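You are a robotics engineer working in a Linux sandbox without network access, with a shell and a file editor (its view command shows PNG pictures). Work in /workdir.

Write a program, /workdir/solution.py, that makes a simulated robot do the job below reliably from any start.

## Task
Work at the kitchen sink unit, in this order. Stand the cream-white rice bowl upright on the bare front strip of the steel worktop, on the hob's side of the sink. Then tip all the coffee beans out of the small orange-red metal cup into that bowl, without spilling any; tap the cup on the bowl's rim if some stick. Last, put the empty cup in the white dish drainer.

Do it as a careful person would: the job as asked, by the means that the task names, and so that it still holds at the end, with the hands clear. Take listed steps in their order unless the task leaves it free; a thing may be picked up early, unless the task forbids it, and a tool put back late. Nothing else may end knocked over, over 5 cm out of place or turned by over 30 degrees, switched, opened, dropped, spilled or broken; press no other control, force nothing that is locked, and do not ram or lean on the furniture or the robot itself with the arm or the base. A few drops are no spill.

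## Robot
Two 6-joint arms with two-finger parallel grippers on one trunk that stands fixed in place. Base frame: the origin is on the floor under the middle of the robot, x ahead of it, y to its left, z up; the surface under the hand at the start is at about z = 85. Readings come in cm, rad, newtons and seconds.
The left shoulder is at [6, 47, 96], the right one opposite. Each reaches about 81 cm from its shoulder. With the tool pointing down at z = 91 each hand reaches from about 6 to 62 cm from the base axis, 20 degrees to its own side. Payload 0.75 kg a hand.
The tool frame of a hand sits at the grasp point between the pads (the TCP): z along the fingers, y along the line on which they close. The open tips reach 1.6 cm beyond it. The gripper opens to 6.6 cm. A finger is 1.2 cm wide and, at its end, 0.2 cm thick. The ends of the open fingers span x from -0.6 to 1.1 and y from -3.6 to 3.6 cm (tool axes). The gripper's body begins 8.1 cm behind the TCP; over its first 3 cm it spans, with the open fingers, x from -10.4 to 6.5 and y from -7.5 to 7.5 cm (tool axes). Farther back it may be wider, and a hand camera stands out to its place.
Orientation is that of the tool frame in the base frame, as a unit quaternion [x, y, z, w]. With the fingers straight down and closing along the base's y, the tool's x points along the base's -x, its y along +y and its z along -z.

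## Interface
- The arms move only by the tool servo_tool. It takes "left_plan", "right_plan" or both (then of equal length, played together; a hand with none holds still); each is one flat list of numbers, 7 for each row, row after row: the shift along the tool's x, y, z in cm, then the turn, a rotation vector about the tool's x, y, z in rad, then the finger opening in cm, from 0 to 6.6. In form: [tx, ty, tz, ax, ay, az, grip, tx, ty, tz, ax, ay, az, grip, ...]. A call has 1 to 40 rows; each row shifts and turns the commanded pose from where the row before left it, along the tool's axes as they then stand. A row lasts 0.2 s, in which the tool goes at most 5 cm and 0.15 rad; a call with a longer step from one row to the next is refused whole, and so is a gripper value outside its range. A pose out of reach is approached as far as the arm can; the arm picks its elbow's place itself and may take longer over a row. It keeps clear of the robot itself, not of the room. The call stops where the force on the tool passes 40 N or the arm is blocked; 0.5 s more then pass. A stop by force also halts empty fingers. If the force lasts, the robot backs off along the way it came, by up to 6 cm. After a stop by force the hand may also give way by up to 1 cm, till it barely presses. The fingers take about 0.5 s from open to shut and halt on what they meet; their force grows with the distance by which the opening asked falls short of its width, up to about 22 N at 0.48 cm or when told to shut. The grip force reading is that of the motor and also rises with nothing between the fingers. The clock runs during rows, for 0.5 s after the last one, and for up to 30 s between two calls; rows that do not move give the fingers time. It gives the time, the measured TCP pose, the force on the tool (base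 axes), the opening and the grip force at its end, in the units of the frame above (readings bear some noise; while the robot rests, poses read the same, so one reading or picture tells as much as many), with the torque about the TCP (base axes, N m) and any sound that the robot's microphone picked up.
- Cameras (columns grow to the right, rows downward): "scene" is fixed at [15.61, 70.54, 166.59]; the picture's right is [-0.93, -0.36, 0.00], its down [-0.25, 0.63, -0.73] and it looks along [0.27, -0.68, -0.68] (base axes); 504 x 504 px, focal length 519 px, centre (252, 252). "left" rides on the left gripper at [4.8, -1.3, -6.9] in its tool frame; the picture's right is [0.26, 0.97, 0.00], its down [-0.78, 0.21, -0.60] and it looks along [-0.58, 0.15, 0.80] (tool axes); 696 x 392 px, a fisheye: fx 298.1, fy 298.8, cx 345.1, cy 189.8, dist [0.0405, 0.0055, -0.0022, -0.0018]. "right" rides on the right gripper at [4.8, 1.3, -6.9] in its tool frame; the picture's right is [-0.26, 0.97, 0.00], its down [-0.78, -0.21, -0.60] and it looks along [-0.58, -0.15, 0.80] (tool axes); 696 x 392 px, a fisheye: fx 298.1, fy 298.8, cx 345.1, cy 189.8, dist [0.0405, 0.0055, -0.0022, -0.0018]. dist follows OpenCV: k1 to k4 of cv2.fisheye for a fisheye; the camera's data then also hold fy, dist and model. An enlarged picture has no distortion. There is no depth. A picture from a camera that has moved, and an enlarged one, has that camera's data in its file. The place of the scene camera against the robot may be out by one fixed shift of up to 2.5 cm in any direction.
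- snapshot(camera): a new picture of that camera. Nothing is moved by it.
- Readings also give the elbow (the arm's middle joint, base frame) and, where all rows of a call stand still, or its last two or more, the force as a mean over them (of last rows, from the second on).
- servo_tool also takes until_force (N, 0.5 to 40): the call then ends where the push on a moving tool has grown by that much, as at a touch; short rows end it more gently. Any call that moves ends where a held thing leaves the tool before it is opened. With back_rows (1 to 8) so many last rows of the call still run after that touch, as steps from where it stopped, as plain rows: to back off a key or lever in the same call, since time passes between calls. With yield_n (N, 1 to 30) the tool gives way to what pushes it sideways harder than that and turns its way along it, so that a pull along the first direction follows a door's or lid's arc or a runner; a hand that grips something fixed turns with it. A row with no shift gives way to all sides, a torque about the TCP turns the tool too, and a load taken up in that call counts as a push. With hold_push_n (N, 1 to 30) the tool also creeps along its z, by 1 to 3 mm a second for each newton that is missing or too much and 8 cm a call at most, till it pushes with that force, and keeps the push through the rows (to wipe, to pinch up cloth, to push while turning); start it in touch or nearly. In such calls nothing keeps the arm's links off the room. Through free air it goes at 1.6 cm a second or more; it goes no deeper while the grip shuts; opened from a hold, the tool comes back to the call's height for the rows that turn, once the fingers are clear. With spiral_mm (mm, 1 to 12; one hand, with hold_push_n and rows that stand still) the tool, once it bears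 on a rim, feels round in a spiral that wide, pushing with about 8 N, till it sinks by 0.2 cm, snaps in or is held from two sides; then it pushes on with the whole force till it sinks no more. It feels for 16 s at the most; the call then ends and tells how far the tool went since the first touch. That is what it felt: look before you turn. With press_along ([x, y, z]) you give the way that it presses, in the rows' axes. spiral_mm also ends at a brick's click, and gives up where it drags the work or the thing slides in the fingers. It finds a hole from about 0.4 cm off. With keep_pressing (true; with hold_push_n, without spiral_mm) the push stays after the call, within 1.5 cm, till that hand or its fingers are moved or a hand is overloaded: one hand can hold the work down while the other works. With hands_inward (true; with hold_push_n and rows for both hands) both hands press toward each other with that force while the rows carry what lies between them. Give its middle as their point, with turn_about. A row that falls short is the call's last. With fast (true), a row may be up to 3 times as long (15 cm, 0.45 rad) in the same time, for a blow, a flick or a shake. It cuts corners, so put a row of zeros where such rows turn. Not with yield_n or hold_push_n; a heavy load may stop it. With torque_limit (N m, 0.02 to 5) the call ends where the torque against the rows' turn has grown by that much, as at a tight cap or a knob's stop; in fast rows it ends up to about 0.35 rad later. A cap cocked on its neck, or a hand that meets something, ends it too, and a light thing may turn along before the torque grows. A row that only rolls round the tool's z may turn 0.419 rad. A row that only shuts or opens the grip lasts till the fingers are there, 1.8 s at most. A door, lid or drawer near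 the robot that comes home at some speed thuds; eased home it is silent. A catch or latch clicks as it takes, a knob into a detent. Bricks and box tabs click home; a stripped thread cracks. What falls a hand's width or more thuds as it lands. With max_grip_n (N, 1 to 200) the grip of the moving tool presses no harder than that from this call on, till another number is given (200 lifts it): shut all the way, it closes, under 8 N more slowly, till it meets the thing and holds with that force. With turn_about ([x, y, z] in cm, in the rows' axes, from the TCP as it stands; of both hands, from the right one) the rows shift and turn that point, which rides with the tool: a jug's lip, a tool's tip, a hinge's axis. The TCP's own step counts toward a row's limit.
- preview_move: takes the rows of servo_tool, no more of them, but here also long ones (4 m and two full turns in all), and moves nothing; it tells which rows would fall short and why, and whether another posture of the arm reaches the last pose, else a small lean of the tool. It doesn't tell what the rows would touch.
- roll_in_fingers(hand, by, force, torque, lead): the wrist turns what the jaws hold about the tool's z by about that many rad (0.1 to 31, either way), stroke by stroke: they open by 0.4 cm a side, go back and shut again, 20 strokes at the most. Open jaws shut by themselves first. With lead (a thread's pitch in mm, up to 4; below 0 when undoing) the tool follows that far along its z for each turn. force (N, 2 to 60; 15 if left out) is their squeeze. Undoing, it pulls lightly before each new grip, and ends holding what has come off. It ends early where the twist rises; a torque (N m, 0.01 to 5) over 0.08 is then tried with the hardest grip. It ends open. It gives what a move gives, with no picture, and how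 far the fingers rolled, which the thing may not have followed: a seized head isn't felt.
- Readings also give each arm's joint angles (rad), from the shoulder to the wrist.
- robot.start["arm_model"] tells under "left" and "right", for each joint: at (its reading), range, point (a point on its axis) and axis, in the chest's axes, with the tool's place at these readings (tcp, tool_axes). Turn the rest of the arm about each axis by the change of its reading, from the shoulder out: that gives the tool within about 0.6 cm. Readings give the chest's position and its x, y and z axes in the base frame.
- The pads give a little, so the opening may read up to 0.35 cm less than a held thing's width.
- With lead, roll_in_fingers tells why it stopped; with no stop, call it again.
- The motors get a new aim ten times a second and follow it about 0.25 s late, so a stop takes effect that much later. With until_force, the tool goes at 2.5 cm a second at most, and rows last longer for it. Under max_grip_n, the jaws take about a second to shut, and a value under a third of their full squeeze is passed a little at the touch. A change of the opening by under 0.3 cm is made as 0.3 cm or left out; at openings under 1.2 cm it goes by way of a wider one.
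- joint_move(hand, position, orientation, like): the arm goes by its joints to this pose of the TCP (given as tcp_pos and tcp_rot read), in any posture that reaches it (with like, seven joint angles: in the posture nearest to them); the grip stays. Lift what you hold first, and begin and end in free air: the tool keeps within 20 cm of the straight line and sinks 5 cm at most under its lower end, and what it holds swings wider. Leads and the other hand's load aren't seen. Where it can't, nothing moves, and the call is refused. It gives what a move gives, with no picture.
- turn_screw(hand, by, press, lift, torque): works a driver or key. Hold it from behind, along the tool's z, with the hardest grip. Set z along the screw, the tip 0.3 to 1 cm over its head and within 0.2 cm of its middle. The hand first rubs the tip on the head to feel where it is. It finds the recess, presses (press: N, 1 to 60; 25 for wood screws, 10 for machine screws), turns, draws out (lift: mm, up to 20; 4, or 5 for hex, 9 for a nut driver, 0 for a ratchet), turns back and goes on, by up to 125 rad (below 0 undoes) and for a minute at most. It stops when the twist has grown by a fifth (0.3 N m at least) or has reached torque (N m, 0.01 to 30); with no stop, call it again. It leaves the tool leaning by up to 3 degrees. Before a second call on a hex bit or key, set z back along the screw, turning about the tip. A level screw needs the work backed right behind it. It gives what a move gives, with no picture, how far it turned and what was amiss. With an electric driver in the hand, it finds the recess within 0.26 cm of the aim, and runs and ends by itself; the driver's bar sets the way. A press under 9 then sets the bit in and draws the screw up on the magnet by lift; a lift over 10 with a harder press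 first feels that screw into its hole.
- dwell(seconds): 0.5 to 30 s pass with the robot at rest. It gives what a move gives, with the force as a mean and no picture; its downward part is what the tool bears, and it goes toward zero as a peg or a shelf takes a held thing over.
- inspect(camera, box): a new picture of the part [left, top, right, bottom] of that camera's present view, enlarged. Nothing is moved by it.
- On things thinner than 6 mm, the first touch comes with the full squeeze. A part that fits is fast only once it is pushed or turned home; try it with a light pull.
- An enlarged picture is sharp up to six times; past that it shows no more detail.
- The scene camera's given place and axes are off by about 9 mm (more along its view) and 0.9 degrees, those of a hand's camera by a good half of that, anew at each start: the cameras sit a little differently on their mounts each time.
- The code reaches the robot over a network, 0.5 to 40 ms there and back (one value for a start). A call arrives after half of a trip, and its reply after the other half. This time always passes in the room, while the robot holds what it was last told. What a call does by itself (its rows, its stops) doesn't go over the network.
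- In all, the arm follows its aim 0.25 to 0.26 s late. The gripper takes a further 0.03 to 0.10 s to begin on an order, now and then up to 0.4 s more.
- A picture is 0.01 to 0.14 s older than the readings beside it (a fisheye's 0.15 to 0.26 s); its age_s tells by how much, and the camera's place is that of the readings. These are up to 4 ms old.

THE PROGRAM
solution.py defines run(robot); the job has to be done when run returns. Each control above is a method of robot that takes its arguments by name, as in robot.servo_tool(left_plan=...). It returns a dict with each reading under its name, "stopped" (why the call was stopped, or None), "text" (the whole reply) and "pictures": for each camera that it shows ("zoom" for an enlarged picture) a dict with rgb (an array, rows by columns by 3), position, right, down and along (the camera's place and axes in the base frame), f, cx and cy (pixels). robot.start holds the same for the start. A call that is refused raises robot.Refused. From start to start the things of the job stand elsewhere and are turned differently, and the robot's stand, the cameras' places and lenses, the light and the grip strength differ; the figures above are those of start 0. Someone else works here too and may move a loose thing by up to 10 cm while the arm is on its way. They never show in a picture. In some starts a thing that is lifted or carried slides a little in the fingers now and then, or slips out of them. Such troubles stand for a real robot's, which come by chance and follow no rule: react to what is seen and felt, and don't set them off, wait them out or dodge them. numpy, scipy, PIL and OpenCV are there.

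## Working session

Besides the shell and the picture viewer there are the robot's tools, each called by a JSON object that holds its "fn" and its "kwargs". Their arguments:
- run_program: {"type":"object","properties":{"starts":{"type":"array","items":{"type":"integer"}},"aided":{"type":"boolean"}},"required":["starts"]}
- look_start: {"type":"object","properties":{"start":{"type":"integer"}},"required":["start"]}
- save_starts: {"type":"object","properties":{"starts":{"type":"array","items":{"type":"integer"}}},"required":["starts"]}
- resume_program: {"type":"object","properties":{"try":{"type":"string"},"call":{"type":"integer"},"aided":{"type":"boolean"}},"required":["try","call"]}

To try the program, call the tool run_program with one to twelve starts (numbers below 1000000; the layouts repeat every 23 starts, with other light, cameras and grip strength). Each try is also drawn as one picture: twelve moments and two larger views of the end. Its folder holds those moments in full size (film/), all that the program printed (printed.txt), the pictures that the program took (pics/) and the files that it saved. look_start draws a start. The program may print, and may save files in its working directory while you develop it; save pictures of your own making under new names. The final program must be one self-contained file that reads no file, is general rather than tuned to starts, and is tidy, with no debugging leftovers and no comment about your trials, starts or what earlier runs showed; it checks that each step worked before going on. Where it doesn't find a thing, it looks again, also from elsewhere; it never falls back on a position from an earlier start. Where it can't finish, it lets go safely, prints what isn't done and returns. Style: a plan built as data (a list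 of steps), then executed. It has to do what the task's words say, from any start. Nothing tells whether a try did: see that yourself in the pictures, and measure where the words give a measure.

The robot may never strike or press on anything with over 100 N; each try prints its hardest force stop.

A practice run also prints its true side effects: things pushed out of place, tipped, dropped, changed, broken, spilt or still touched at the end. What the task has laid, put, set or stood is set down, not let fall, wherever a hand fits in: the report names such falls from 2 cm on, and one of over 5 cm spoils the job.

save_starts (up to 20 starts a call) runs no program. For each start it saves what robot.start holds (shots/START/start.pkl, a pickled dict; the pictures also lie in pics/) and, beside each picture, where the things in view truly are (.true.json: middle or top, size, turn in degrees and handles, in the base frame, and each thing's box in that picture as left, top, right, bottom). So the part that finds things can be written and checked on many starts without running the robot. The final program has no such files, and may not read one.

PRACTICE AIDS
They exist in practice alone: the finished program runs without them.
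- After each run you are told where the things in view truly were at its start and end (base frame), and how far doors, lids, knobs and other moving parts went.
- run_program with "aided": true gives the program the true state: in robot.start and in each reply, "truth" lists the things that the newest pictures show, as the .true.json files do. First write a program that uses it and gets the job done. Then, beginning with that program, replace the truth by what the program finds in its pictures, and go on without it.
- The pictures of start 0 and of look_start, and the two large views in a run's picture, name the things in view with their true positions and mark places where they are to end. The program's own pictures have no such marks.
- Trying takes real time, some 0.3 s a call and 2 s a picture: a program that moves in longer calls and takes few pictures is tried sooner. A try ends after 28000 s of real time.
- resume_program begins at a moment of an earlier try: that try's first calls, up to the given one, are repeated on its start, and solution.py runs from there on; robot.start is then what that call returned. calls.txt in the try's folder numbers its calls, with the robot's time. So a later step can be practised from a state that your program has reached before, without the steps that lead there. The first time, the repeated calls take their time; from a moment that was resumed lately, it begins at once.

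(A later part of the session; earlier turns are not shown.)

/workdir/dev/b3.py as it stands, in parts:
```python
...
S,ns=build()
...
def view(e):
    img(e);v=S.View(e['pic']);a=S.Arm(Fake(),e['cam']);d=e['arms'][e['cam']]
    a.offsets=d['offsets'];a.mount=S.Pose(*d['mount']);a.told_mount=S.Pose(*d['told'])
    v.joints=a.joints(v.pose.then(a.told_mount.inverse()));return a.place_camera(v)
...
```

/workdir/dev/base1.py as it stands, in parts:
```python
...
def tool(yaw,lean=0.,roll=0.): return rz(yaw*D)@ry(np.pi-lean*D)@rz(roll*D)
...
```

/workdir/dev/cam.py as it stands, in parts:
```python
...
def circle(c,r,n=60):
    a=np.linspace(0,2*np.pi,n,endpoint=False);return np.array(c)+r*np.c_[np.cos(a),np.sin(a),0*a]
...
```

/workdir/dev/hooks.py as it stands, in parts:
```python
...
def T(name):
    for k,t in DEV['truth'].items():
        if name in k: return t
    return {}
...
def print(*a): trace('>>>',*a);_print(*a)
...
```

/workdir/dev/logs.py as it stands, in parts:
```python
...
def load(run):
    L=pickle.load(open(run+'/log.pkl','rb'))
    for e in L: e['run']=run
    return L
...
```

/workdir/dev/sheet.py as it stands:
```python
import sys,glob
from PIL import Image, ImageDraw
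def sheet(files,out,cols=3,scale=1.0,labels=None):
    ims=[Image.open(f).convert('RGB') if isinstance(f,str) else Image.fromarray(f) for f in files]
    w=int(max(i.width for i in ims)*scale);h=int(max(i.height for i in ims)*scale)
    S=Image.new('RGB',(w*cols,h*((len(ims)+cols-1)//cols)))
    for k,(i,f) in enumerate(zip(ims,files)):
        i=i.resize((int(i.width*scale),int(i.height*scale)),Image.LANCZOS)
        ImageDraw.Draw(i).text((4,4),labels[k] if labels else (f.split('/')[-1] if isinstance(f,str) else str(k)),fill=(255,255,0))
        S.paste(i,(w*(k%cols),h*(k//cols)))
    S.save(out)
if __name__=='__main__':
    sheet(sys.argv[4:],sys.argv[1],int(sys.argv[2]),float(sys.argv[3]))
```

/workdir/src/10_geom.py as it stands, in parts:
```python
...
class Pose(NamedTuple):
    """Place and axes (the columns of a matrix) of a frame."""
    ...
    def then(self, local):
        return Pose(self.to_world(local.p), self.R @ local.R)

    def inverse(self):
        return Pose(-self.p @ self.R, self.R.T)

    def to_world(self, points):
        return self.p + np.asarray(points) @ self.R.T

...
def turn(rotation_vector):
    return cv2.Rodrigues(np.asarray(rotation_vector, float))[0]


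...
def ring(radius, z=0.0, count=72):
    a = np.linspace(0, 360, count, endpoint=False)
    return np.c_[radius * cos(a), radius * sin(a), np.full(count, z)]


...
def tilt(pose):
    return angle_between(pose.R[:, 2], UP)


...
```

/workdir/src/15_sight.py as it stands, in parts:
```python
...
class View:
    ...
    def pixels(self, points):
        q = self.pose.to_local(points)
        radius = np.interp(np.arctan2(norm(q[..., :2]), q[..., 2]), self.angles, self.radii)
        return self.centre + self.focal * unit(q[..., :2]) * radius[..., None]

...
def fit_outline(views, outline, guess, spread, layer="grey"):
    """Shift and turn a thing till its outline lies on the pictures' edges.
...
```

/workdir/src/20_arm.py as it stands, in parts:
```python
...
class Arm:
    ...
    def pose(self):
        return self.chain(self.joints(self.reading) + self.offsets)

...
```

```bash
cd /workdir; cat src/40_job.py; cat dev/hooks.py dev/p_tap.py
```

```text
# ---------------------------------------------------------------- the job

class Job:
    """The steps of the job, and what is known of its progress."""

    def __init__(self, robot):
        self.robot, self.kitchen = robot, Kitchen()
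        self.arm, self.idle = Arm(robot, "left"), Arm(robot, "right")
        self.seen = set()           # the things that were seen in their place since last handled
        self.scene_before = None    # the scene camera's view when the drainer was last found
        self.held = None            # the load's pose in the tool frame
        self.taken_at = None        # the tool's pose where its load was picked up
        self.setting = None         # the tool's pose where it is to set the bowl down
        self.slopes = itertools.cycle((45, 35, 55))     # at which the cup is shown, look after look
        self.surveyed = self.poured = self.cup_empty = self.bowl_filled = False

    # What holds.

    def bowl_stands(self):
        return "bowl" in self.seen and self.kitchen.on_strip(self.kitchen.at["bowl"])

    def cup_stowed(self):
        return self.poured and "cup" in self.seen and self.kitchen.in_drainer(self.kitchen.at["cup"].p)

    def hands_clear(self):
        return all(arm.parked() and not arm.load for arm in (self.arm, self.idle))

    # Looking.

    def note(self, name, pose):
        """Keep a sighting. A slight lean is taken for true of the cup alone, which may stand on a lip."""
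        level = name != "cup" and tilt(pose) < UPRIGHT_TILT
        self.kitchen.at[name] = Pose(pose.p, rot_z(bearing(pose.R[:, 0]))) if level else pose
        self.seen.add(name)

    def scene(self):
        return View(self.robot.snapshot(camera="scene")["pictures"]["scene"])

    def find_all(self, calibrating=False):
        """Let the hand look round, and note every thing that it sees and does not hold."""
        self.scene_before = self.scene()
        views = self.arm.look_round()
        if calibrating:
            self.arm.calibrate(views)
        for name, looks in LOOKS.items():
            self.seen.discard(name)
            if name != self.arm.load and (found := looks.find(views)):
                self.note(name, found)

    def make_out(self, name, viewpoints, go):
        """Look from one viewpoint after another till the thing is told; a toppled one takes three views."""
        views = []
        self.seen.discard(name)
        for viewpoint in filter(None, viewpoints):
            go(viewpoint)
            views.append(self.arm.look())
            found = LOOKS[name].find(views, self.kitchen.at[name])
            if found and (tilt(found) < UPRIGHT_TILT or len(views) >= 3):
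                self.note(name, found)
                break
        return name in self.seen

    def locate(self, name):
        """Find the bowl or the cup afresh: from above, else from the sides, else from all round."""
        ways = (20, (0, 0, -1)), (30, (0, 0.6, -1)), (30, (0, -0.6, -1)), (30, (0.8, 0, -1))
        viewpoints = (plan_viewpoint(self.arm, self.kitchen.at[name].p, distance, np.array(direction))
                      for distance, direction in ways)
        if not self.make_out(name, viewpoints, self.arm.travel):
            self.find_all()
        if name not in self.seen:
            raise Trouble(f"the {name} is not to be seen")

    def drainer_stayed(self):
        """Whether the scene camera shows the drainer as before; if not, it is found afresh."""
        outline = self.kitchen.at["drainer"].to_world(drainer_loops()[0])
        if share_unmoved(self.scene_before, self.scene(), outline) > 0.25:
            return True
        self.find_all()
        if "drainer" not in self.seen:
            raise Trouble("the drainer is not to be seen")
        return False

    def check_grip(self):
        """See how the load now sits in the fingers."""
        view = self.arm.look()
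        tool = view.pose.then(self.arm.mount.inverse())
        in_fingers = bowl_in_fingers if self.arm.load == "bowl" else cup_in_fingers
        if load := in_fingers(view, tool, self.held):
            self.held = tool.inverse().then(load)

    def beans_in_cup(self):
        """Show the cup's inside to the other hand's camera."""
        shown, seeing = self.kitchen.showing(self.arm, self.idle, self.held, next(self.slopes))
        if not shown:
            raise Trouble("the cup cannot be shown to the other hand")
        self.arm.travel(shown)
        try:
            self.idle.travel(seeing)
            box = cup_box(self.idle.look(), self.arm.pose.then(self.held).p)
            return beans_in_mouth(View(self.robot.inspect(camera=self.idle.side, box=box)["pictures"]["zoom"]))
        finally:
            self.idle.park()

    # Handling.

    def require(self, plan, what):
        """Pass a plan on; where this arm has none, the work goes over to the other."""
        if plan is None:
            self.surveyed = False
            raise Trouble(f"the {self.arm.side} arm has no way to {what}")
        return plan

    def pick_up(self, name, grasp, held):
        """Close in on a thing, aiming anew at each stop; grip it, and lift it a little."""
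        arm, thing = self.arm, self.kitchen.at[name]
        hold = thing.to_local(grasp.p)
        arm.travel(grasp.backed(8))
        arm.grip = OPENING[name]
        for back in (8, 4.5):
            arm.track([grasp.backed(back)], rows=2)
            _, seen = LOOKS[name].fit([arm.look()], [thing], (0.6, 0.6, 0.6, 3, 3, 0))
            if not seen or norm(seen.p - thing.p) > 1.5:
                raise Trouble(f"the {name} is no longer where it was")
            thing, grasp = seen, Pose(seen.to_world(hold), grasp.R)
        arm.track([grasp], rows=2, step=0.8)
        arm.settle()
        self.seen.discard(name)
        arm.set_grip(0)
        arm.load, self.held, self.taken_at = name, held, grasp
        arm.move(grasp.lifted(3), step=0.6)

    def set_down(self, pose, leeway):
        """From above the pose, lower the load till it stands, at most leeway too high; let go and draw back."""
        arm, name, place = self.arm, self.arm.load, pose.then(self.held).p
        self.check_grip()
        pose = holding(self.held, place, pose.R)
        hang = min(lowest(pose.then(self.held), SHELLS[name]), lowest(pose, FINGERTIPS))
        too_high = arm.lower_to_touch(pose.lifted(self.kitchen.floor_under(place) - hang))
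        if too_high > leeway:
            arm.move(above(pose), step=1.2, rest=4)
            raise Trouble(f"the {name} met something {too_high:.1f} cm above where it should stand")
        self.kitchen.at[name], arm.load = Pose(arm.pose.then(self.held).p, np.eye(3)), None
        arm.set_grip(OPENING[name])
        arm.move(above(arm.aim), step=1.2, rest=4)
        arm.settle(1.0)
        arm.grip = OPEN

    def put_back(self):
        """Set down what the hand holds where it was picked up."""
        if self.arm.load:
            over = above(self.taken_at)
            self.arm.move(self.arm.aim.at_least(CARRY_Z), over.at_least(CARRY_Z), over)
            self.set_down(self.taken_at, 4)

    def recover(self):
        """After a trouble: take note of a lost load, and bring an empty hand up into free air."""
        arm = self.arm
        if arm.load and arm.gap < LEAST_GAP[arm.load]:
            place = at_height(arm.pose.then(self.held).p, self.kitchen.at[arm.load].p[2])
            self.kitchen.at[arm.load], arm.load = Pose(place, np.eye(3)), None
        if not arm.load:
            arm.grip = max(arm.grip, OPENING["bowl"])
            arm.move(arm.aim.at_least(TRAVEL_Z), step=1.2, rest=3)
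            arm.grip = OPEN

    # The steps.

    def survey(self):
        """Change to the other arm, and let it look round to find its own errors and the things."""
        self.put_back()
        self.arm, self.idle = self.idle, self.arm
        self.idle.park()
        self.find_all(calibrating=True)
        if missing := [name for name in LOOKS if name not in self.kitchen.at]:
            raise Trouble(f"the {self.arm.side} hand did not see the " + " or the ".join(missing))
        self.surveyed = True

    def take_bowl(self):
        arm, kitchen, last = self.arm, self.kitchen, self.kitchen.at["bowl"]
        self.put_back()
        if "cup" not in self.seen:
            self.locate("cup")
        self.locate("bowl")
        if self.bowl_stands():
            return
        if norm(kitchen.at["bowl"].p - last.p) > 1.5:
            self.drainer_stayed()
        pourers = [one for one in (arm, self.idle) if kitchen.cup_grasp(one) and kitchen.stowage(one, SQUARE_GRIP)]
        pinch, held, self.setting = self.require(kitchen.bowl_move(arm, pourers), "move the bowl")
        self.pick_up("bowl", pinch, held)
        arm.move(levelled(held, arm.goal.backed(5).at_least(CARRY_Z)), step=1.5, rest=3)
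        arm.settle(1.0)
        self.check_grip()
        if lowest(arm.goal.then(self.held), SHELLS["bowl"]) < DRAINER_TOP_Z + 1.5:
            self.put_back()
            raise Trouble("the bowl has slid down the fingers")

    def stand_bowl(self):
        over = above(self.setting)
        try:
            self.arm.move(self.arm.goal.at_least(CARRY_Z), over.at_least(CARRY_Z), over, swing=0.08)
            self.set_down(self.setting, 2.5)
        except Trouble:
            if self.arm.gap >= LEAST_GAP["bowl"]:
                self.seen.discard("cup")
                self.put_back()
            raise
        self.locate("bowl")
        if not self.bowl_stands():
            raise Trouble("the bowl does not stand upright on the strip")

    def take_cup(self):
        arm, kitchen = self.arm, self.kitchen
        self.locate("cup")
        if self.cup_stowed():
            return
        if not self.cup_empty:
            self.require(kitchen.pour(arm, kitchen.at["bowl"], SQUARE_GRIP), "pour into the bowl")
        self.require(kitchen.stowage(arm, SQUARE_GRIP), "reach into the drainer")
        self.pick_up("cup", *self.require(kitchen.cup_grasp(arm), "grip the cup"))
        self.check_grip()

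    def aim_at_bowl(self):
        """Carry the cup, nearly upright, to where the bowl shows beside it, and see where that is now."""
        arm, bowl = self.arm, self.kitchen.at["bowl"]
        yaw, _ = self.require(self.kitchen.pour(arm, bowl, self.held), "pour into the bowl")
        yaws, leans = yaw + np.arange(-30, 31, 10), grip_lean(self.held) - np.array([15, 20, 25])
        viewpoints = (plan_viewpoint(arm, bowl.p, distance, -UP, yaws + turned, leans)
                      for distance, turned in ((20, 0), (30, 0), (30, 45), (30, -45)))
        arm.move(arm.goal.at_least(TRAVEL_Z), step=1.2)
        self.make_out("bowl", viewpoints, partial(arm.move, step=1.5, swing=0.08))
        if not self.bowl_stands():
            raise Trouble("the bowl is no longer to be seen standing on the strip")

    def pour(self, tap=False):
        """Turn the cup over above the bowl, allowing for how it sits in the fingers, and turn it back."""
        arm = self.arm
        self.aim_at_bowl()
        self.check_grip()
        bowl = self.kitchen.at["bowl"]
        style = self.kitchen.pour(arm, bowl, self.held)
        if not style or abs(grip_lean(self.held) - CUP_GRIP_LEAN) > 20:
            self.put_back()
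            raise Trouble("the cup cannot be poured as it is held")
        passed = pour_path(bowl, self.held, *style)[:1]
        arm.move(passed[0].lifted(2.5), step=1.5, swing=0.08)
        try:
            for first, last, swing in ((0, 7, 0.1), (7, 13, 0.1), (13, 19, 0.03), (19, 25, 0.03)):
                self.check_grip()
                leg = pour_path(bowl, self.held, *style)[first:last]
                passed += leg
                arm.track(leg, swing=swing)
            arm.send([], rest=8)
            self.poured = True
            if tap:
                self.tap(bowl, passed)
        finally:
            if arm.gap >= LEAST_GAP["cup"]:
                arm.move(*[pose.lifted(2) for pose in reversed(passed)])

    def tap(self, bowl, path):
        """Knock the overturned cup's side on the bowl's rim, so lightly that the bowl does not tip."""
        arm = self.arm
        self.check_grip()
        touch = self.kitchen.tap(arm, bowl, self.held, path)
        if not touch:
            raise Trouble("there is no room to tap the cup on the rim")
        arm.track([arm.goal.lifted(1), touch.lifted(3), touch.lifted(1.5)])
        arm.settle()
        raised = arm.aim
        arm.send([raised.lifted(by) for stroke in (1.1, 1.25, 1.4) for by in (-stroke, -stroke, 1.5, 0, 0)])
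        arm.track([touch.lifted(3)])

    def empty_cup(self):
        self.cup_empty = not self.beans_in_cup()
        if not self.cup_empty:
            self.pour(tap=True)

    def stow_cup(self):
        arm = self.arm
        self.check_grip()
        pose = self.require(self.kitchen.stowage(arm, self.held), "set the cup in the drainer")
        over = above(pose)
        arm.travel(over.shifted(-8 * unit(flat(over.p - arm.shoulder))).at_least(CARRY_Z))
        if not self.drainer_stayed():
            return
        arm.move(over)
        self.set_down(pose, 1.8)
        self.locate("cup")
        if not self.cup_stowed():
            raise Trouble("the cup is not in the drainer")

    def check_bowl(self):
        self.locate("bowl")
        self.bowl_filled = beans_in_bowl(self.arm.look(), self.kitchen.at["bowl"])
        if not self.bowl_filled:
            raise Trouble("the bowl shows no beans")

    def withdraw(self):
        self.put_back()
        self.arm.park()
        self.idle.park()


class Step(NamedTuple):
    name: str
    action: Callable
    done: Callable
    vital: bool = True      # whether the later steps have to wait for this one


PLAN = [
    Step("find the things", Job.survey, lambda job: job.surveyed),
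    Step("take the bowl", Job.take_bowl, lambda job: job.arm.load == "bowl" or job.bowl_stands()),
    Step("stand the bowl on the front strip", Job.stand_bowl, Job.bowl_stands),
    Step("take the cup", Job.take_cup, lambda job: job.arm.load == "cup" or job.cup_stowed()),
    Step("tip the beans into the bowl", Job.pour, lambda job: job.poured),
    Step("get the last bean out of the cup", Job.empty_cup, lambda job: job.cup_empty, vital=False),
    Step("put the cup in the drainer", Job.stow_cup, Job.cup_stowed),
    Step("see the beans in the bowl", Job.check_bowl, lambda job: job.bowl_filled, vital=False),
    Step("draw the hands back", Job.withdraw, Job.hands_clear),
]
TRIES = 5


def attempt(job, name, action):
    """Run an action; on trouble say so and get the hand out of it."""
    try:
        action(job)
    except Trouble as trouble:
        print(f"Trouble, trying to {name}: {trouble}.")
        if action is not Job.recover:
            attempt(job, "get clear", Job.recover)


def run(robot):
    """Keep working on the first step of the plan that does not hold, till all do or one runs out of tries."""
    job, tries = Job(robot), Counter()
    while True:
        step = next((step for step in PLAN if not step.done(job) and (step.vital or tries[step] < TRIES)), None)
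        if step is None or tries[step] == TRIES:
            break
        tries[step] += 1
        attempt(job, step.name, step.action)
    if not job.hands_clear():
        attempt(job, "let go", Job.withdraw)
    undone = [step.name for step in PLAN if not step.done(job)]
    print("Not done: " + "; ".join(undone) + "." if undone else "The job is done.")


# ======== development hooks (not part of the program)
import pickle, sys, time, traceback
np.set_printoptions(precision=2,suppress=True,linewidth=220)
DEV={'truth':{}, 'log':[], 'trace':[], 'job':None, 'calls':0,'t':0}
def trace(*a): DEV['trace'].append(' '.join(str(x) for x in a))
def dev_truth(reply):
    for t in reply.get('truth') or []: DEV['truth'][t['name']]=t
def T(name):
    for k,t in DEV['truth'].items():
        if name in k: return t
    return {}
def dev_where():
    f=sys._getframe();names=[]
    while f:
        if isinstance(f.f_locals.get('self'),(Job,Arm)) and f.f_code.co_name not in('send','look') and not f.f_code.co_name.startswith(('<','dev')): names.append(f.f_code.co_name)
        f=f.f_back
    return '/'.join(names[::-1])
class Proxy:
    def __init__(s,r): s.r=r;s.start=r.start;s.Refused=r.Refused;dev_truth(r.start)
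    def servo_tool(s,**k):
        reply=s.r.servo_tool(**k);dev_truth(reply);DEV['calls']+=1;DEV['t']=reply['t'];job=DEV['job']
        h='left' if 'left_plan' in k else 'right';arm=job.arm if job.arm.side==h else job.idle
        arm.read(reply)
        ex=[l for l in reply['text'].split('\n') if not l.startswith(('stops so far','left_','right_','chest','t:','right joints','left joints'))]
        b,c=T('rice bowl'),T('bean cup')
        trace(DEV['calls'],h[0],reply['t'],dev_where(),'p',arm.pose.p,'-goal',arm.pose.p-arm.goal.p,'F',np.round(reply[h+'_wrist_force']),'gap',arm.gap,ex or '','B',b.get('centre'),b.get('tilt'),'C',c.get('centre'),c.get('tilt'))
        return reply
    def pic(s,reply):
        dev_truth(reply);DEV['calls']+=1;job=DEV['job']
        pic=dict(list(reply['pictures'].values())[0]);rgb=pic.pop('rgb');pic['png']=cv2.imencode('.png',rgb)[1].tobytes()
        DEV['log'].append(dict(tag=dev_where(),pic=pic,cam=list(reply['pictures'])[0],truth=dict(DEV['truth']),at={k:tuple(v) for k,v in job.kitchen.at.items()},held=job.held and tuple(job.held),
            arms={a.side:dict(offsets=a.offsets,mount=tuple(a.mount),told=tuple(a.told_mount),pose=tuple(a.pose),gap=a.gap) for a in (job.arm,job.idle)}))
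        trace(DEV['calls'],'PIC',len(DEV['log'])-1,dev_where());return reply
    def snapshot(s,**k): return s.pic(s.r.snapshot(**k))
    def inspect(s,**k): return s.pic(s.r.inspect(**k))
def dev_wrap(cls,name,after):
    old=getattr(cls,name) if cls else globals()[name]
    def dev_new(*a,**k):
        t=time.process_time();r=old(*a,**k);after(r,time.process_time()-t,*a,**k);return r
    setattr(cls,name,dev_new) if cls else globals().__setitem__(name,dev_new)
dev_wrap(Job,'__init__',lambda r,t,job,robot:DEV.__setitem__('job',job))
dev_wrap(None,'fit_outline',lambda r,t,views,o,guess,*a:trace('      fit',r[0].p,'tilt %.0f'%tilt(r[0]),'shift',r[0].p-guess.p,'support',r[1] if len(r[1])<5 else r[1].max().round(2)))
dev_wrap(Job,'note',lambda r,t,job,name,pose:trace('      NOTE',name,pose.p,'tilt %.0f'%tilt(pose),'true',T({'hob':'worktop','cup':'bean cup','bowl':'rice bowl'}.get(name,name)).get('top' if name=='hob' else 'centre')))
dev_wrap(Job,'check_grip',lambda r,t,job:trace('      HELD',job.arm.load,job.held.p,'lean %.0f'%grip_lean(job.held),'tilt %.0f'%tilt(job.arm.pose.then(job.held)),'mid',job.arm.pose.then(job.held).to_world([0,0,-2.9 if job.arm.load=='bowl' else -2.55]),'true',*[T('rice bowl' if job.arm.load=='bowl' else 'bean cup').get(k) for k in ('centre','tilt')]))
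dev_wrap(Arm,'calibrate',lambda r,t,arm,v:trace('      CAL',arm.offsets,arm.mount.p-arm.told_mount.p,'%.1fs'%t))
def dev_pose(x): return (x.p,'%.0f/%.0f'%(bearing(x.R[:,2]),angle_between(x.R[:,2],-UP)))
for _n in ('bowl_move','cup_grasp','pour','stowage','tap'):
    dev_wrap(Kitchen,_n,lambda r,t,k,arm,*a,_n=_n:trace('      PLAN',_n,arm.side,'%.1fs'%t,dev_pose(r) if isinstance(r,Pose) else r if r is None or _n=='pour' else [dev_pose(x) for x in r[::2]]))
dev_wrap(Arm,'lower_to_touch',lambda r,t,arm,p:trace('      TOUCH %.2f'%r))
dev_wrap(None,'beans_in_mouth',lambda r,t,*a:trace('      BEANS_IN_CUP',r))
dev_wrap(None,'beans_in_bowl',lambda r,t,view,bowl:trace('      BEANS_IN_BOWL',r,np.percentile(sample(view.grey,view.pixels(bowl.to_world([ring(radius,1.2-BOWL_HEIGHT) for radius in np.linspace(0.3,2.5,8)]))),[5,15,30,50,90])))
_print=print
def print(*a): trace('>>>',*a);_print(*a)
_run=run
def run(robot):
    try: _run(Proxy(robot))
    except Exception: print(traceback.format_exc())
    finally:
        pickle.dump(DEV['log'],open('log.pkl','wb'));open('trace.txt','w').write('\n'.join(DEV['trace'])+'\n')
dev_wrap(None,'share_unmoved',lambda r,t,*a:trace('      UNMOVED %.2f'%r))
# dev: the first pour stops short, so that beans stay behind
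POUR_TILT=110
def dev_after(r,t,*a,**k):
    global POUR_TILT
    POUR_TILT=130
dev_wrap(Job,'pour',dev_after)
```

```bash
cd /workdir; cat dev/b3.py dev/b4.py dev/lib.py dev/logs.py dev/v.sh mk.sh; ls runs | tail -30; grep -h "HELD bowl" runs/01[5-7]*/trace.txt
```

```text
import sys,time;sys.path.insert(0,'dev')
from logs import *
from lib import *
S,ns=build()
np.set_printoptions(precision=2,suppress=True,linewidth=200)
def view(e):
    img(e);v=S.View(e['pic']);a=S.Arm(Fake(),e['cam']);d=e['arms'][e['cam']]
    a.offsets=d['offsets'];a.mount=S.Pose(*d['mount']);a.told_mount=S.Pose(*d['told'])
    v.joints=a.joints(v.pose.then(a.told_mount.inverse()));return a.place_camera(v)
if __name__=='__main__':
    print([int(S.beans_in_mouth(S.View(p))) for n,p in pickle.load(open('/tmp/zooms.pkl','rb'))])
    L=load('/workdir/runs/015_start13');V=[view(e) for e in L[28:32]];print([e['tag'] for e in L[28:33]])
    looks=S.LOOKS['bowl'];near=S.Pose(*L[28]['at']['bowl'])
    for n in (1,2,3):
        views=V[:n];mid=looks.search(views,near);print('mid',mid.p);t=time.time();res=[]
        for yaw in range(0,360,45):
          for tl in (25,47):
            g=S.Pose(S.at_height(mid.p,91),S.rot_z(yaw)@S.rot_y(tl))
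            p,s=S.fit_outline(views,looks.outline,g,(2,2,1,12,12,0));res.append((s.mean(),yaw,tl,p.p,round(S.tilt(p)),round(S.bearing(p.R[:,2])),s))
        for r in sorted(res,key=lambda r:-r[0])[:5]: print(n,*r)
        print(time.time()-t)
    from sheet import sheet
    sheet([v.rgb for v in V],'/tmp/s.png',2,0.8,['']*4)
from b3 import *
for r in sorted(glob.glob('/workdir/runs/015*')+glob.glob('/workdir/runs/014*')):
    L=load(r)
    for k,e in enumerate(L):
        c=T(e,'bean cup');b=T(e,'rice bowl')
        if e['tag'].endswith('check_grip') and c.get('tilt',0)>105:
            v=view(e);a=e['arms'][e['cam']];tool=v.pose.then(S.Pose(*a['mount']).inverse())
            cup=S.cup_in_fingers(v,tool,S.Pose(*e['held']));bowl=S.Pose(*e['at']['bowl'])
            mid=cup.p-cup.R[:,2]*2.55;true=np.array(c['centre'])-b['centre']-[0,0,2.9]
            p,s=S.fit_outline([v],S.LOOKS['bowl'].outline,bowl,(1,1,0.7,1,1,0))
            print(r,k,c['tilt'],'plain',mid-bowl.p-true,'refit',mid-p.p-true,s,round(S.tilt(p)))
import pickle,types,numpy as np,glob,os,sys
def build(*files):
    files=files or sorted(glob.glob('/workdir/src/*.py'))
    ns={};exec(compile('\n'.join(open(os.path.join('/workdir',f)).read() for f in files),'src','exec'),ns);return types.SimpleNamespace(**ns),ns
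class Fake:
    class Refused(Exception): pass
    def __init__(s,n=0): s.start=pickle.load(open(f'/workdir/shots/{n}/start.pkl','rb'))
import pickle,cv2,numpy as np,glob,sys,os
sys.path.insert(0,os.path.dirname(__file__))
from sheet import sheet
def load(run):
    L=pickle.load(open(run+'/log.pkl','rb'))
    for e in L: e['run']=run
    return L
def img(e):
    if 'rgb' not in e['pic']: e['pic']['rgb']=cv2.imdecode(np.frombuffer(e['pic']['png'],np.uint8),1)
    return e['pic']['rgb']
def T(e,name):
    for k,t in e['truth'].items():
        if name in k: return t
    return {}
if __name__=='__main__':
    out,cols,scale,tags=sys.argv[1:5];tags=tags.split(',');ims=[];lab=[]
    for run in sys.argv[5:]:
        for e in load(run):
            if e['tag'] in tags or tags==['all']: ims.append(img(e));lab.append(run.split('/')[-1]+' '+e['tag'])
    sheet(ims,out,int(cols),float(scale),lab)
#!/bin/bash
# v.sh run [from-pattern] [lines]
sed -e 's/np.float64//g; s/array//g; s/the readings are from after.*one.//; s/  */ /g; s/\[ /[/g' /workdir/runs/$1/trace.txt | grep -v "survey/look_round" | awk -v p="${2:-.}" '$0~p{f=1} f' | head -${3:-60} | cut -c1-${4:-200}
#!/bin/bash
# usage: mk.sh [extra dev files]   (no arguments: the final program)
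cd /workdir && cat src/00_head.py src/10_geom.py src/15_sight.py src/20_arm.py src/30_kitchen.py src/40_job.py "$@" > solution.py && python3 -c "import ast;ast.parse(open('solution.py').read())" && wc -l solution.py
012_start28
012_start29
012_start30
012_start31
012_start32
012_start33
012_start36
013_start25
013_start36
013_start37
013_start38
014_start25
014_start34
014_start35
014_start37
014_start39
014_start40
014_start41
014_start59
015_start13
015_start2
015_start20
015_start7
016_start13
017_start13
017_start2
017_start20
017_start42
017_start43
017_start44
      HELD bowl [0.23 5.3  0.95] lean 17 tilt 7 mid [ 50.61  18.2  101.75] true [48.9, 17.5, 101.8] 6
      HELD bowl [0.67 5.34 0.67] lean 19 tilt 4 mid [32.92 -1.48 99.3 ] true [31.5, -1.6, 99.1] 7
      HELD bowl [ 0.01 -5.25  0.61] lean 20 tilt 1 mid [ 48.5   -7.37 101.18] true [49.8, -8.2, 101.2] 1
      HELD bowl [ 0.   -5.47  0.88] lean 19 tilt 4 mid [ 30.64 -36.63  99.59] true [31.2, -36.9, 99.7] 3
      HELD bowl [ 0.05 -5.18  1.05] lean 20 tilt 1 mid [ 48.57  -6.76 100.85] true [50.0, -8.0, 100.6] 1
      HELD bowl [-0.08 -4.71  5.85] lean 43 tilt 20 mid [ 30.82 -36.27  94.54] true [31.3, -37.2, 98.7] 2
      HELD bowl [ 0.03 -5.22  0.59] lean 20 tilt 1 mid [ 48.51  -1.81 100.88] true [49.7, -3.3, 101.1] 2
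      HELD bowl [-0.26 -5.21  0.75] lean 20 tilt 3 mid [ 30.9  -36.38  99.39] true [31.2, -37.5, 99.4] 3
      HELD bowl [ 0.17 -5.73  1.42] lean 17 tilt 4 mid [ 49.19  -6.33 100.47] true [49.7, -8.3, 101.2] 2
      HELD bowl [ 0.07 -5.73  1.11] lean 20 tilt 4 mid [ 31.21 -36.34  99.42] true [31.2, -37.1, 99.6] 3
      HELD bowl [ 0.07 -5.72  2.58] lean 19 tilt 3 mid [50.34 -2.98 99.4 ] true [49.8, -2.9, 100.1] 0
      HELD bowl [-0.14 -5.84  3.13] lean 15 tilt 7 mid [ 31.95 -35.81  97.64] true [31.3, -34.6, 98.6] 6
```

```bash
cd /workdir; cat > dev/b5.py <<'EOF'
from b3 import *
from sheet import sheet
ims=[];lab=[]
for r in sorted(glob.glob('/workdir/runs/017*')):
    L=load(r)
    for k,e in enumerate(L):
        if e['tag'].endswith('check_grip') and 'bowl' in e['tag'].split('/')[0]:
            v=view(e);a=e['arms'][e['cam']];tool=v.pose.then(S.Pose(*a['mount']).inverse())
            held=S.Pose(*e['held']);im=v.rgb.copy()
            for p in v.pixels(tool.then(held).to_world(S.ring(S.BOWL_RIM_R,count=60))): cv2.circle(im,tuple(int(x) for x in p),1,(255,0,0),-1)
            ims.append(im);lab.append(r[-8:]+' '+e['tag'][:10]+' gap %.2f'%a['gap'])
sheet(ims,'/tmp/s.png',3,0.8,lab)
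EOF
cd dev; python3 b5.py
```

```text
(no output)
```

View /tmp/s.png

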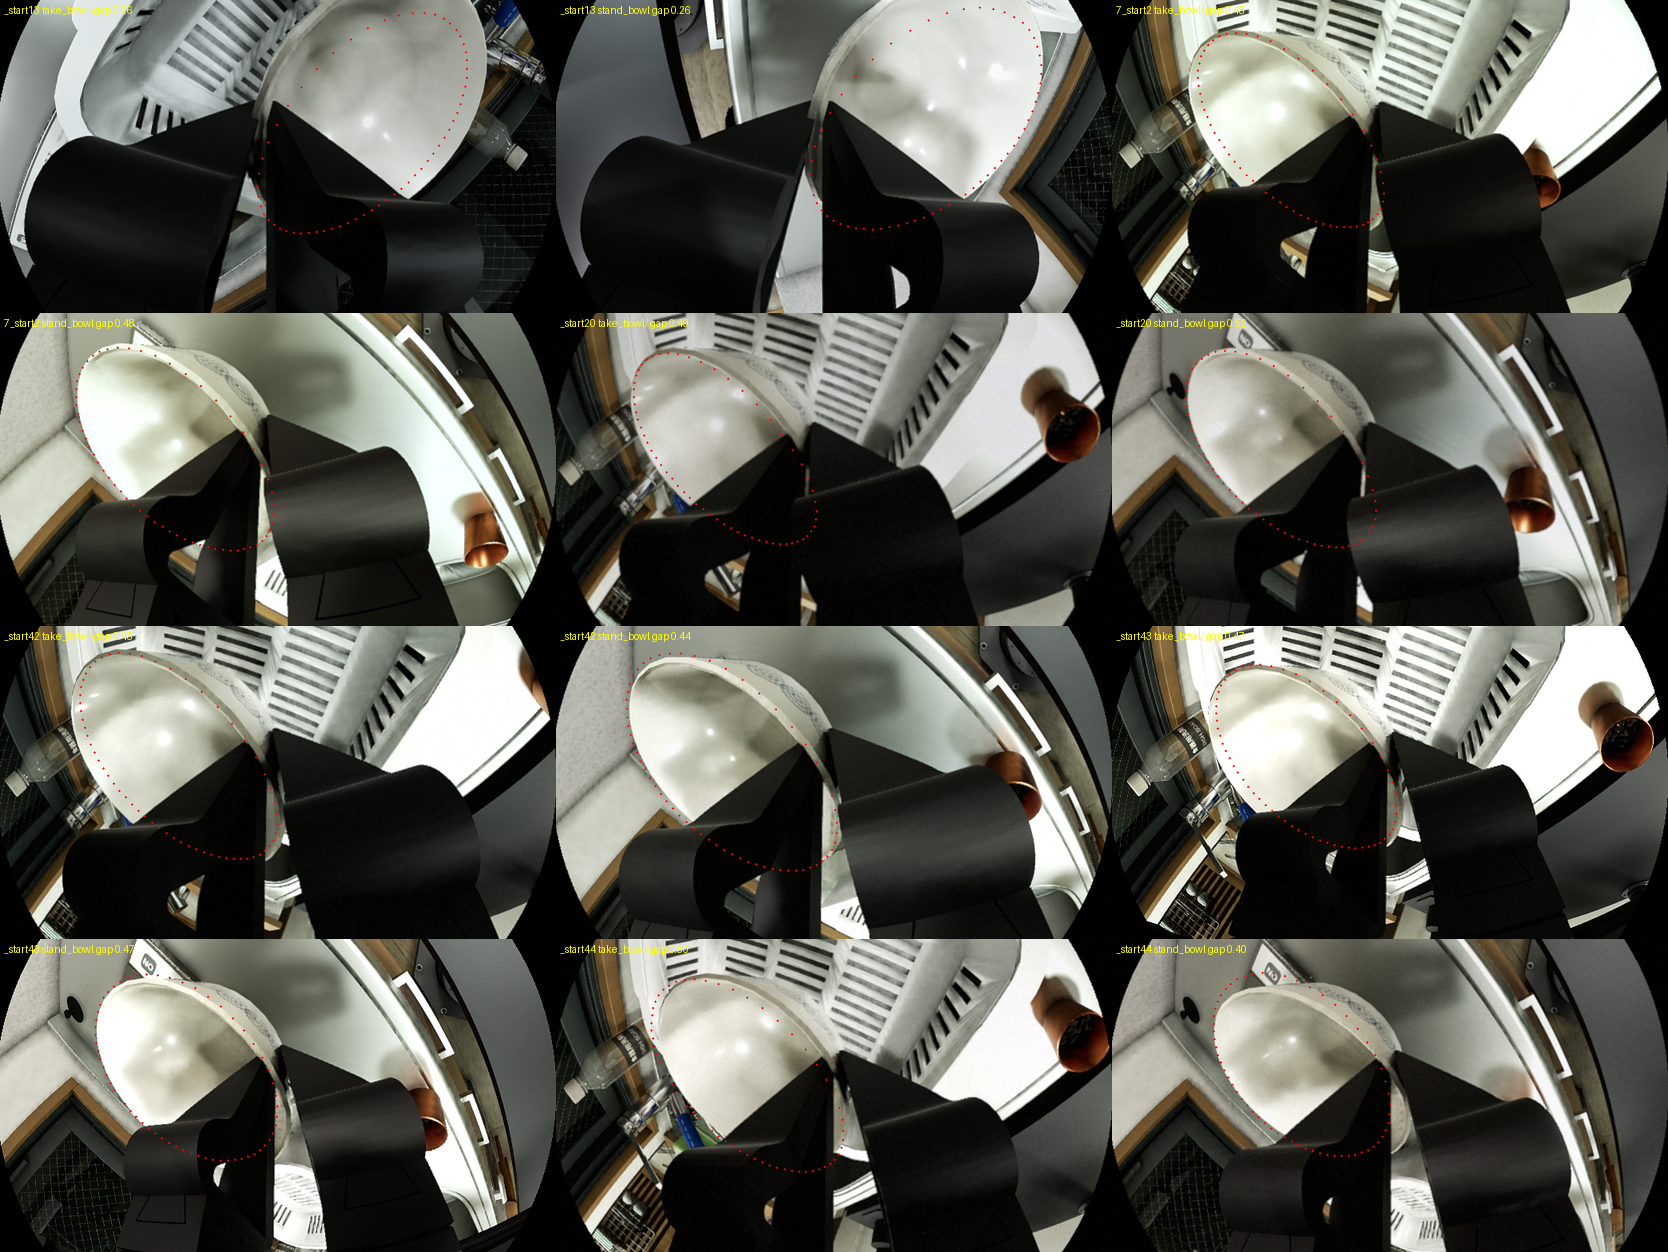

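```bash
cd /workdir; cat > dev/b6.py <<'EOF'
from b3 import *
from sheet import sheet
import itertools
def bowl_in_fingers(view, tool, held, R=S.BOWL_RIM_R, dbg=False):
    rim = held.to_world(S.ring(R, count=160))
    shows = rim[:, 0] > -1.5
    outline = lambda eye: (rim[shows], np.roll(rim, -1, 0)[shows])
    res=[]
    for slide in (0,0.8,1.6,2.4):
      for swing in (0,15):
        g=tool.then(S.Pose(slide*S.UP,S.turn(np.radians([-swing*np.sign(held.p[1]),0,0]))))
        p,s=S.fit_outline([view],outline,g,(0.3,0.15,0.4,3,4,0))
        res.append((s[0]-0.03*slide-swing/300,slide,swing,p.then(held)))
    if dbg: print('   ',[(round(r[0],2),round(tool.inverse().then(r[3]).p[2],1)) for r in res])
    return max(res,key=lambda r:r[0])
ims=[];lab=[]
for r in sys.argv[1:]:
    L=load(r)
    for k,e in enumerate(L):
        if e['tag'].endswith('check_grip') and 'bowl' in e['tag'].split('/')[0]:
            v=view(e);a=e['arms'][e['cam']];tool=v.pose.then(S.Pose(*a['mount']).inverse())
            held=S.Pose(*e['held'])
            if e['tag'].startswith('take'): nominal=held
            im=v.rgb.copy()
            s,sl,sw,b=bowl_in_fingers(v,tool,nominal,dbg=True);t=T(e,'rice bowl')
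            print(r[-8:],e['tag'][:10],'%.2f'%s,sl,sw,'held',tool.inverse().then(b).p,'tilt %.0f'%S.tilt(b),t['tilt'],'err',b.to_world([0,0,-2.9])-t['centre'],'nominal err',tool.then(nominal).to_world([0,0,-2.9])-t['centre'])
            for p in v.pixels(b.to_world(S.ring(S.BOWL_RIM_R,count=60))): cv2.circle(im,tuple(int(x) for x in p),1,(255,0,0),-1)
            ims.append(im[:300,50:650]);lab.append(r[-8:]+' '+e['tag'][:10]+' gap %.2f'%a['gap'])
sheet(ims,'/tmp/s.png',3,0.9,lab)
EOF
cd dev; python3 b6.py /workdir/runs/017*
```

```text
    [(np.float64(0.62), np.float64(0.5)), (np.float64(0.41), np.float64(0.2)), (np.float64(0.27), np.float64(2.4)), (np.float64(0.49), np.float64(1.3)), (np.float64(0.32), np.float64(3.4)), (np.float64(0.41), np.float64(1.6)), (np.float64(0.32), np.float64(3.7)), (np.float64(0.42), np.float64(2.1))]
_start13 take_bowl/ 0.62 0 0 held [0.25 5.17 0.55] tilt 4 6 err [1.54 0.42 0.3 ] nominal err [ 1.85  0.3  -0.38]
    [(np.float64(0.59), np.float64(0.4)), (np.float64(0.47), np.float64(-0.1)), (np.float64(0.22), np.float64(2.4)), (np.float64(0.44), np.float64(0.7)), (np.float64(0.23), np.float64(2.9)), (np.float64(0.33), np.float64(1.7)), (np.float64(0.2), np.float64(4.1)), (np.float64(0.33), np.float64(1.9))]
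_start13 stand_bowl 0.59 0 0 held [0.63 5.28 0.4 ] tilt 2 7 err [1.28 0.1  0.42] nominal err [ 1.39 -0.48 -0.43]
    [(np.float64(0.85), np.float64(0.8)), (np.float64(0.65), np.float64(-0.1)), (np.float64(0.81), np.float64(0.7)), (np.float64(0.65), np.float64(1.1)), (np.float64(0.4), np.float64(3.2)), (np.float64(0.82), np.float64(1.8)), (np.float64(0.41), np.float64(3.6)), (np.float64(0.75), np.float64(2.5))]
7_start2 take_bowl/ 0.85 0 0 held [ 0.01 -5.38  0.78] tilt 2 1 err [-1.15  0.97 -0.11] nominal err [-1.21  0.86 -0.65]
    [(np.float64(0.91), np.float64(0.6)), (np.float64(0.68), np.float64(0.0)), (np.float64(0.49), np.float64(1.8)), (np.float64(0.65), np.float64(1.1)), (np.float64(0.33), np.float64(2.6)), (np.float64(0.74), np.float64(1.7)), (np.float64(0.45), np.float64(4.2)), (np.float64(0.51), np.float64(2.2))]
7_start2 stand_bowl 0.91 0 0 held [-0.03 -5.26  0.6 ] tilt 3 3 err [-0.79  0.55  0.08] nominal err [-0.74  0.39 -0.58]
    [(np.float64(0.9), np.float64(1.1)), (np.float64(0.67), np.float64(0.1)), (np.float64(0.8), np.float64(1.4)), (np.float64(0.55), np.float64(0.5)), (np.float64(0.46), np.float64(3.0)), (np.float64(0.72), np.float64(2.1)), (np.float64(0.47), np.float64(3.7)), (np.float64(0.7), np.float64(2.5))]
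_start20 take_bowl/ 0.90 0 0 held [ 0.07 -5.26  1.13] tilt 1 1 err [-1.35  1.25  0.19] nominal err [-1.41  1.2   0.02]
    [(np.float64(0.85), np.float64(1.1)), (np.float64(0.61), np.float64(0.0)), (np.float64(0.84), np.float64(1.2)), (np.float64(0.51), np.float64(1.1)), (np.float64(0.53), np.float64(2.6)), (np.float64(0.72), np.float64(1.9)), (np.float64(0.43), np.float64(3.7)), (np.float64(0.61), np.float64(2.4))]
_start20 stand_bowl 0.85 0 0 held [ 0.   -5.22  1.11] tilt 2 2 err [-0.77  0.94  0.21] nominal err [-0.79  0.9   0.04]
    [(np.float64(0.92), np.float64(0.6)), (np.float64(0.66), np.float64(0.0)), (np.float64(0.89), np.float64(0.9)), (np.float64(0.83), np.float64(1.4)), (np.float64(0.39), np.float64(2.9)), (np.float64(0.82), np.float64(1.8)), (np.float64(0.49), np.float64(3.7)), (np.float64(0.77), np.float64(2.0))]
_start42 take_bowl/ 0.92 0 0 held [ 0.08 -5.3   0.62] tilt 2 2 err [-1.1   1.55 -0.2 ] nominal err [-1.04  1.55 -0.86]
    [(np.float64(0.82), np.float64(0.9)), (np.float64(0.6), np.float64(-0.2)), (np.float64(0.9), np.float64(1.0)), (np.float64(0.84), np.float64(0.8)), (np.float64(0.3), np.float64(2.8)), (np.float64(0.67), np.float64(2.0)), (np.float64(0.4), np.float64(4.0)), (np.float64(0.43), np.float64(2.2))]
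_start42 stand_bowl 0.90 0.8 0 held [-0.1  -5.24  0.95] tilt 4 3 err [-0.26  0.89 -0.15] nominal err [-0.35  0.86 -0.47]
    [(np.float64(0.89), np.float64(1.0)), (np.float64(0.73), np.float64(-0.7)), (np.float64(0.88), np.float64(1.1)), (np.float64(0.58), np.float64(0.8)), (np.float64(0.43), np.float64(2.9)), (np.float64(0.77), np.float64(1.6)), (np.float64(0.43), np.float64(3.2)), (np.float64(0.73), np.float64(1.9))]
_start43 take_bowl/ 0.89 0 0 held [ 0.14 -5.48  0.95] tilt 3 2 err [-0.86  1.7  -0.36] nominal err [-1.08  1.5  -0.77]
    [(np.float64(0.96), np.float64(0.6)), (np.float64(0.58), np.float64(-0.3)), (np.float64(0.92), np.float64(0.7)), (np.float64(0.75), np.float64(1.4)), (np.float64(0.33), np.float64(2.9)), (np.float64(0.69), np.float64(1.5)), (np.float64(0.36), np.float64(3.8)), (np.float64(0.58), np.float64(2.2))]
_start43 stand_bowl 0.96 0 0 held [-0.04 -5.3   0.63] tilt 2 3 err [-0.51  1.08  0.12] nominal err [-0.48  0.92 -0.53]
    [(np.float64(0.92), np.float64(1.7)), (np.float64(0.61), np.float64(0.1)), (np.float64(0.81), np.float64(1.8)), (np.float64(0.68), np.float64(0.1)), (np.float64(0.82), np.float64(2.2)), (np.float64(0.64), np.float64(1.4)), (np.float64(0.49), np.float64(3.5)), (np.float64(0.67), np.float64(2.4))]
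_start44 take_bowl/ 0.92 0 0 held [ 0.02 -5.16  1.68] tilt 2 0 err [-0.28 -0.62 -0.05] nominal err [-0.31 -0.75  0.33]
    [(np.float64(0.9), np.float64(1.5)), (np.float64(0.6), np.float64(0.1)), (np.float64(0.85), np.float64(1.7)), (np.float64(0.54), np.float64(0.2)), (np.float64(0.51), np.float64(2.5)), (np.float64(0.5), np.float64(1.4)), (np.float64(0.55), np.float64(3.5)), (np.float64(0.62), np.float64(3.2))]
_start44 stand_bowl 0.90 0 0 held [-0.5  -4.94  1.53] tilt 4 6 err [-0.79 -0.13  0.13] nominal err [-0.82 -0.48  0.46]
```

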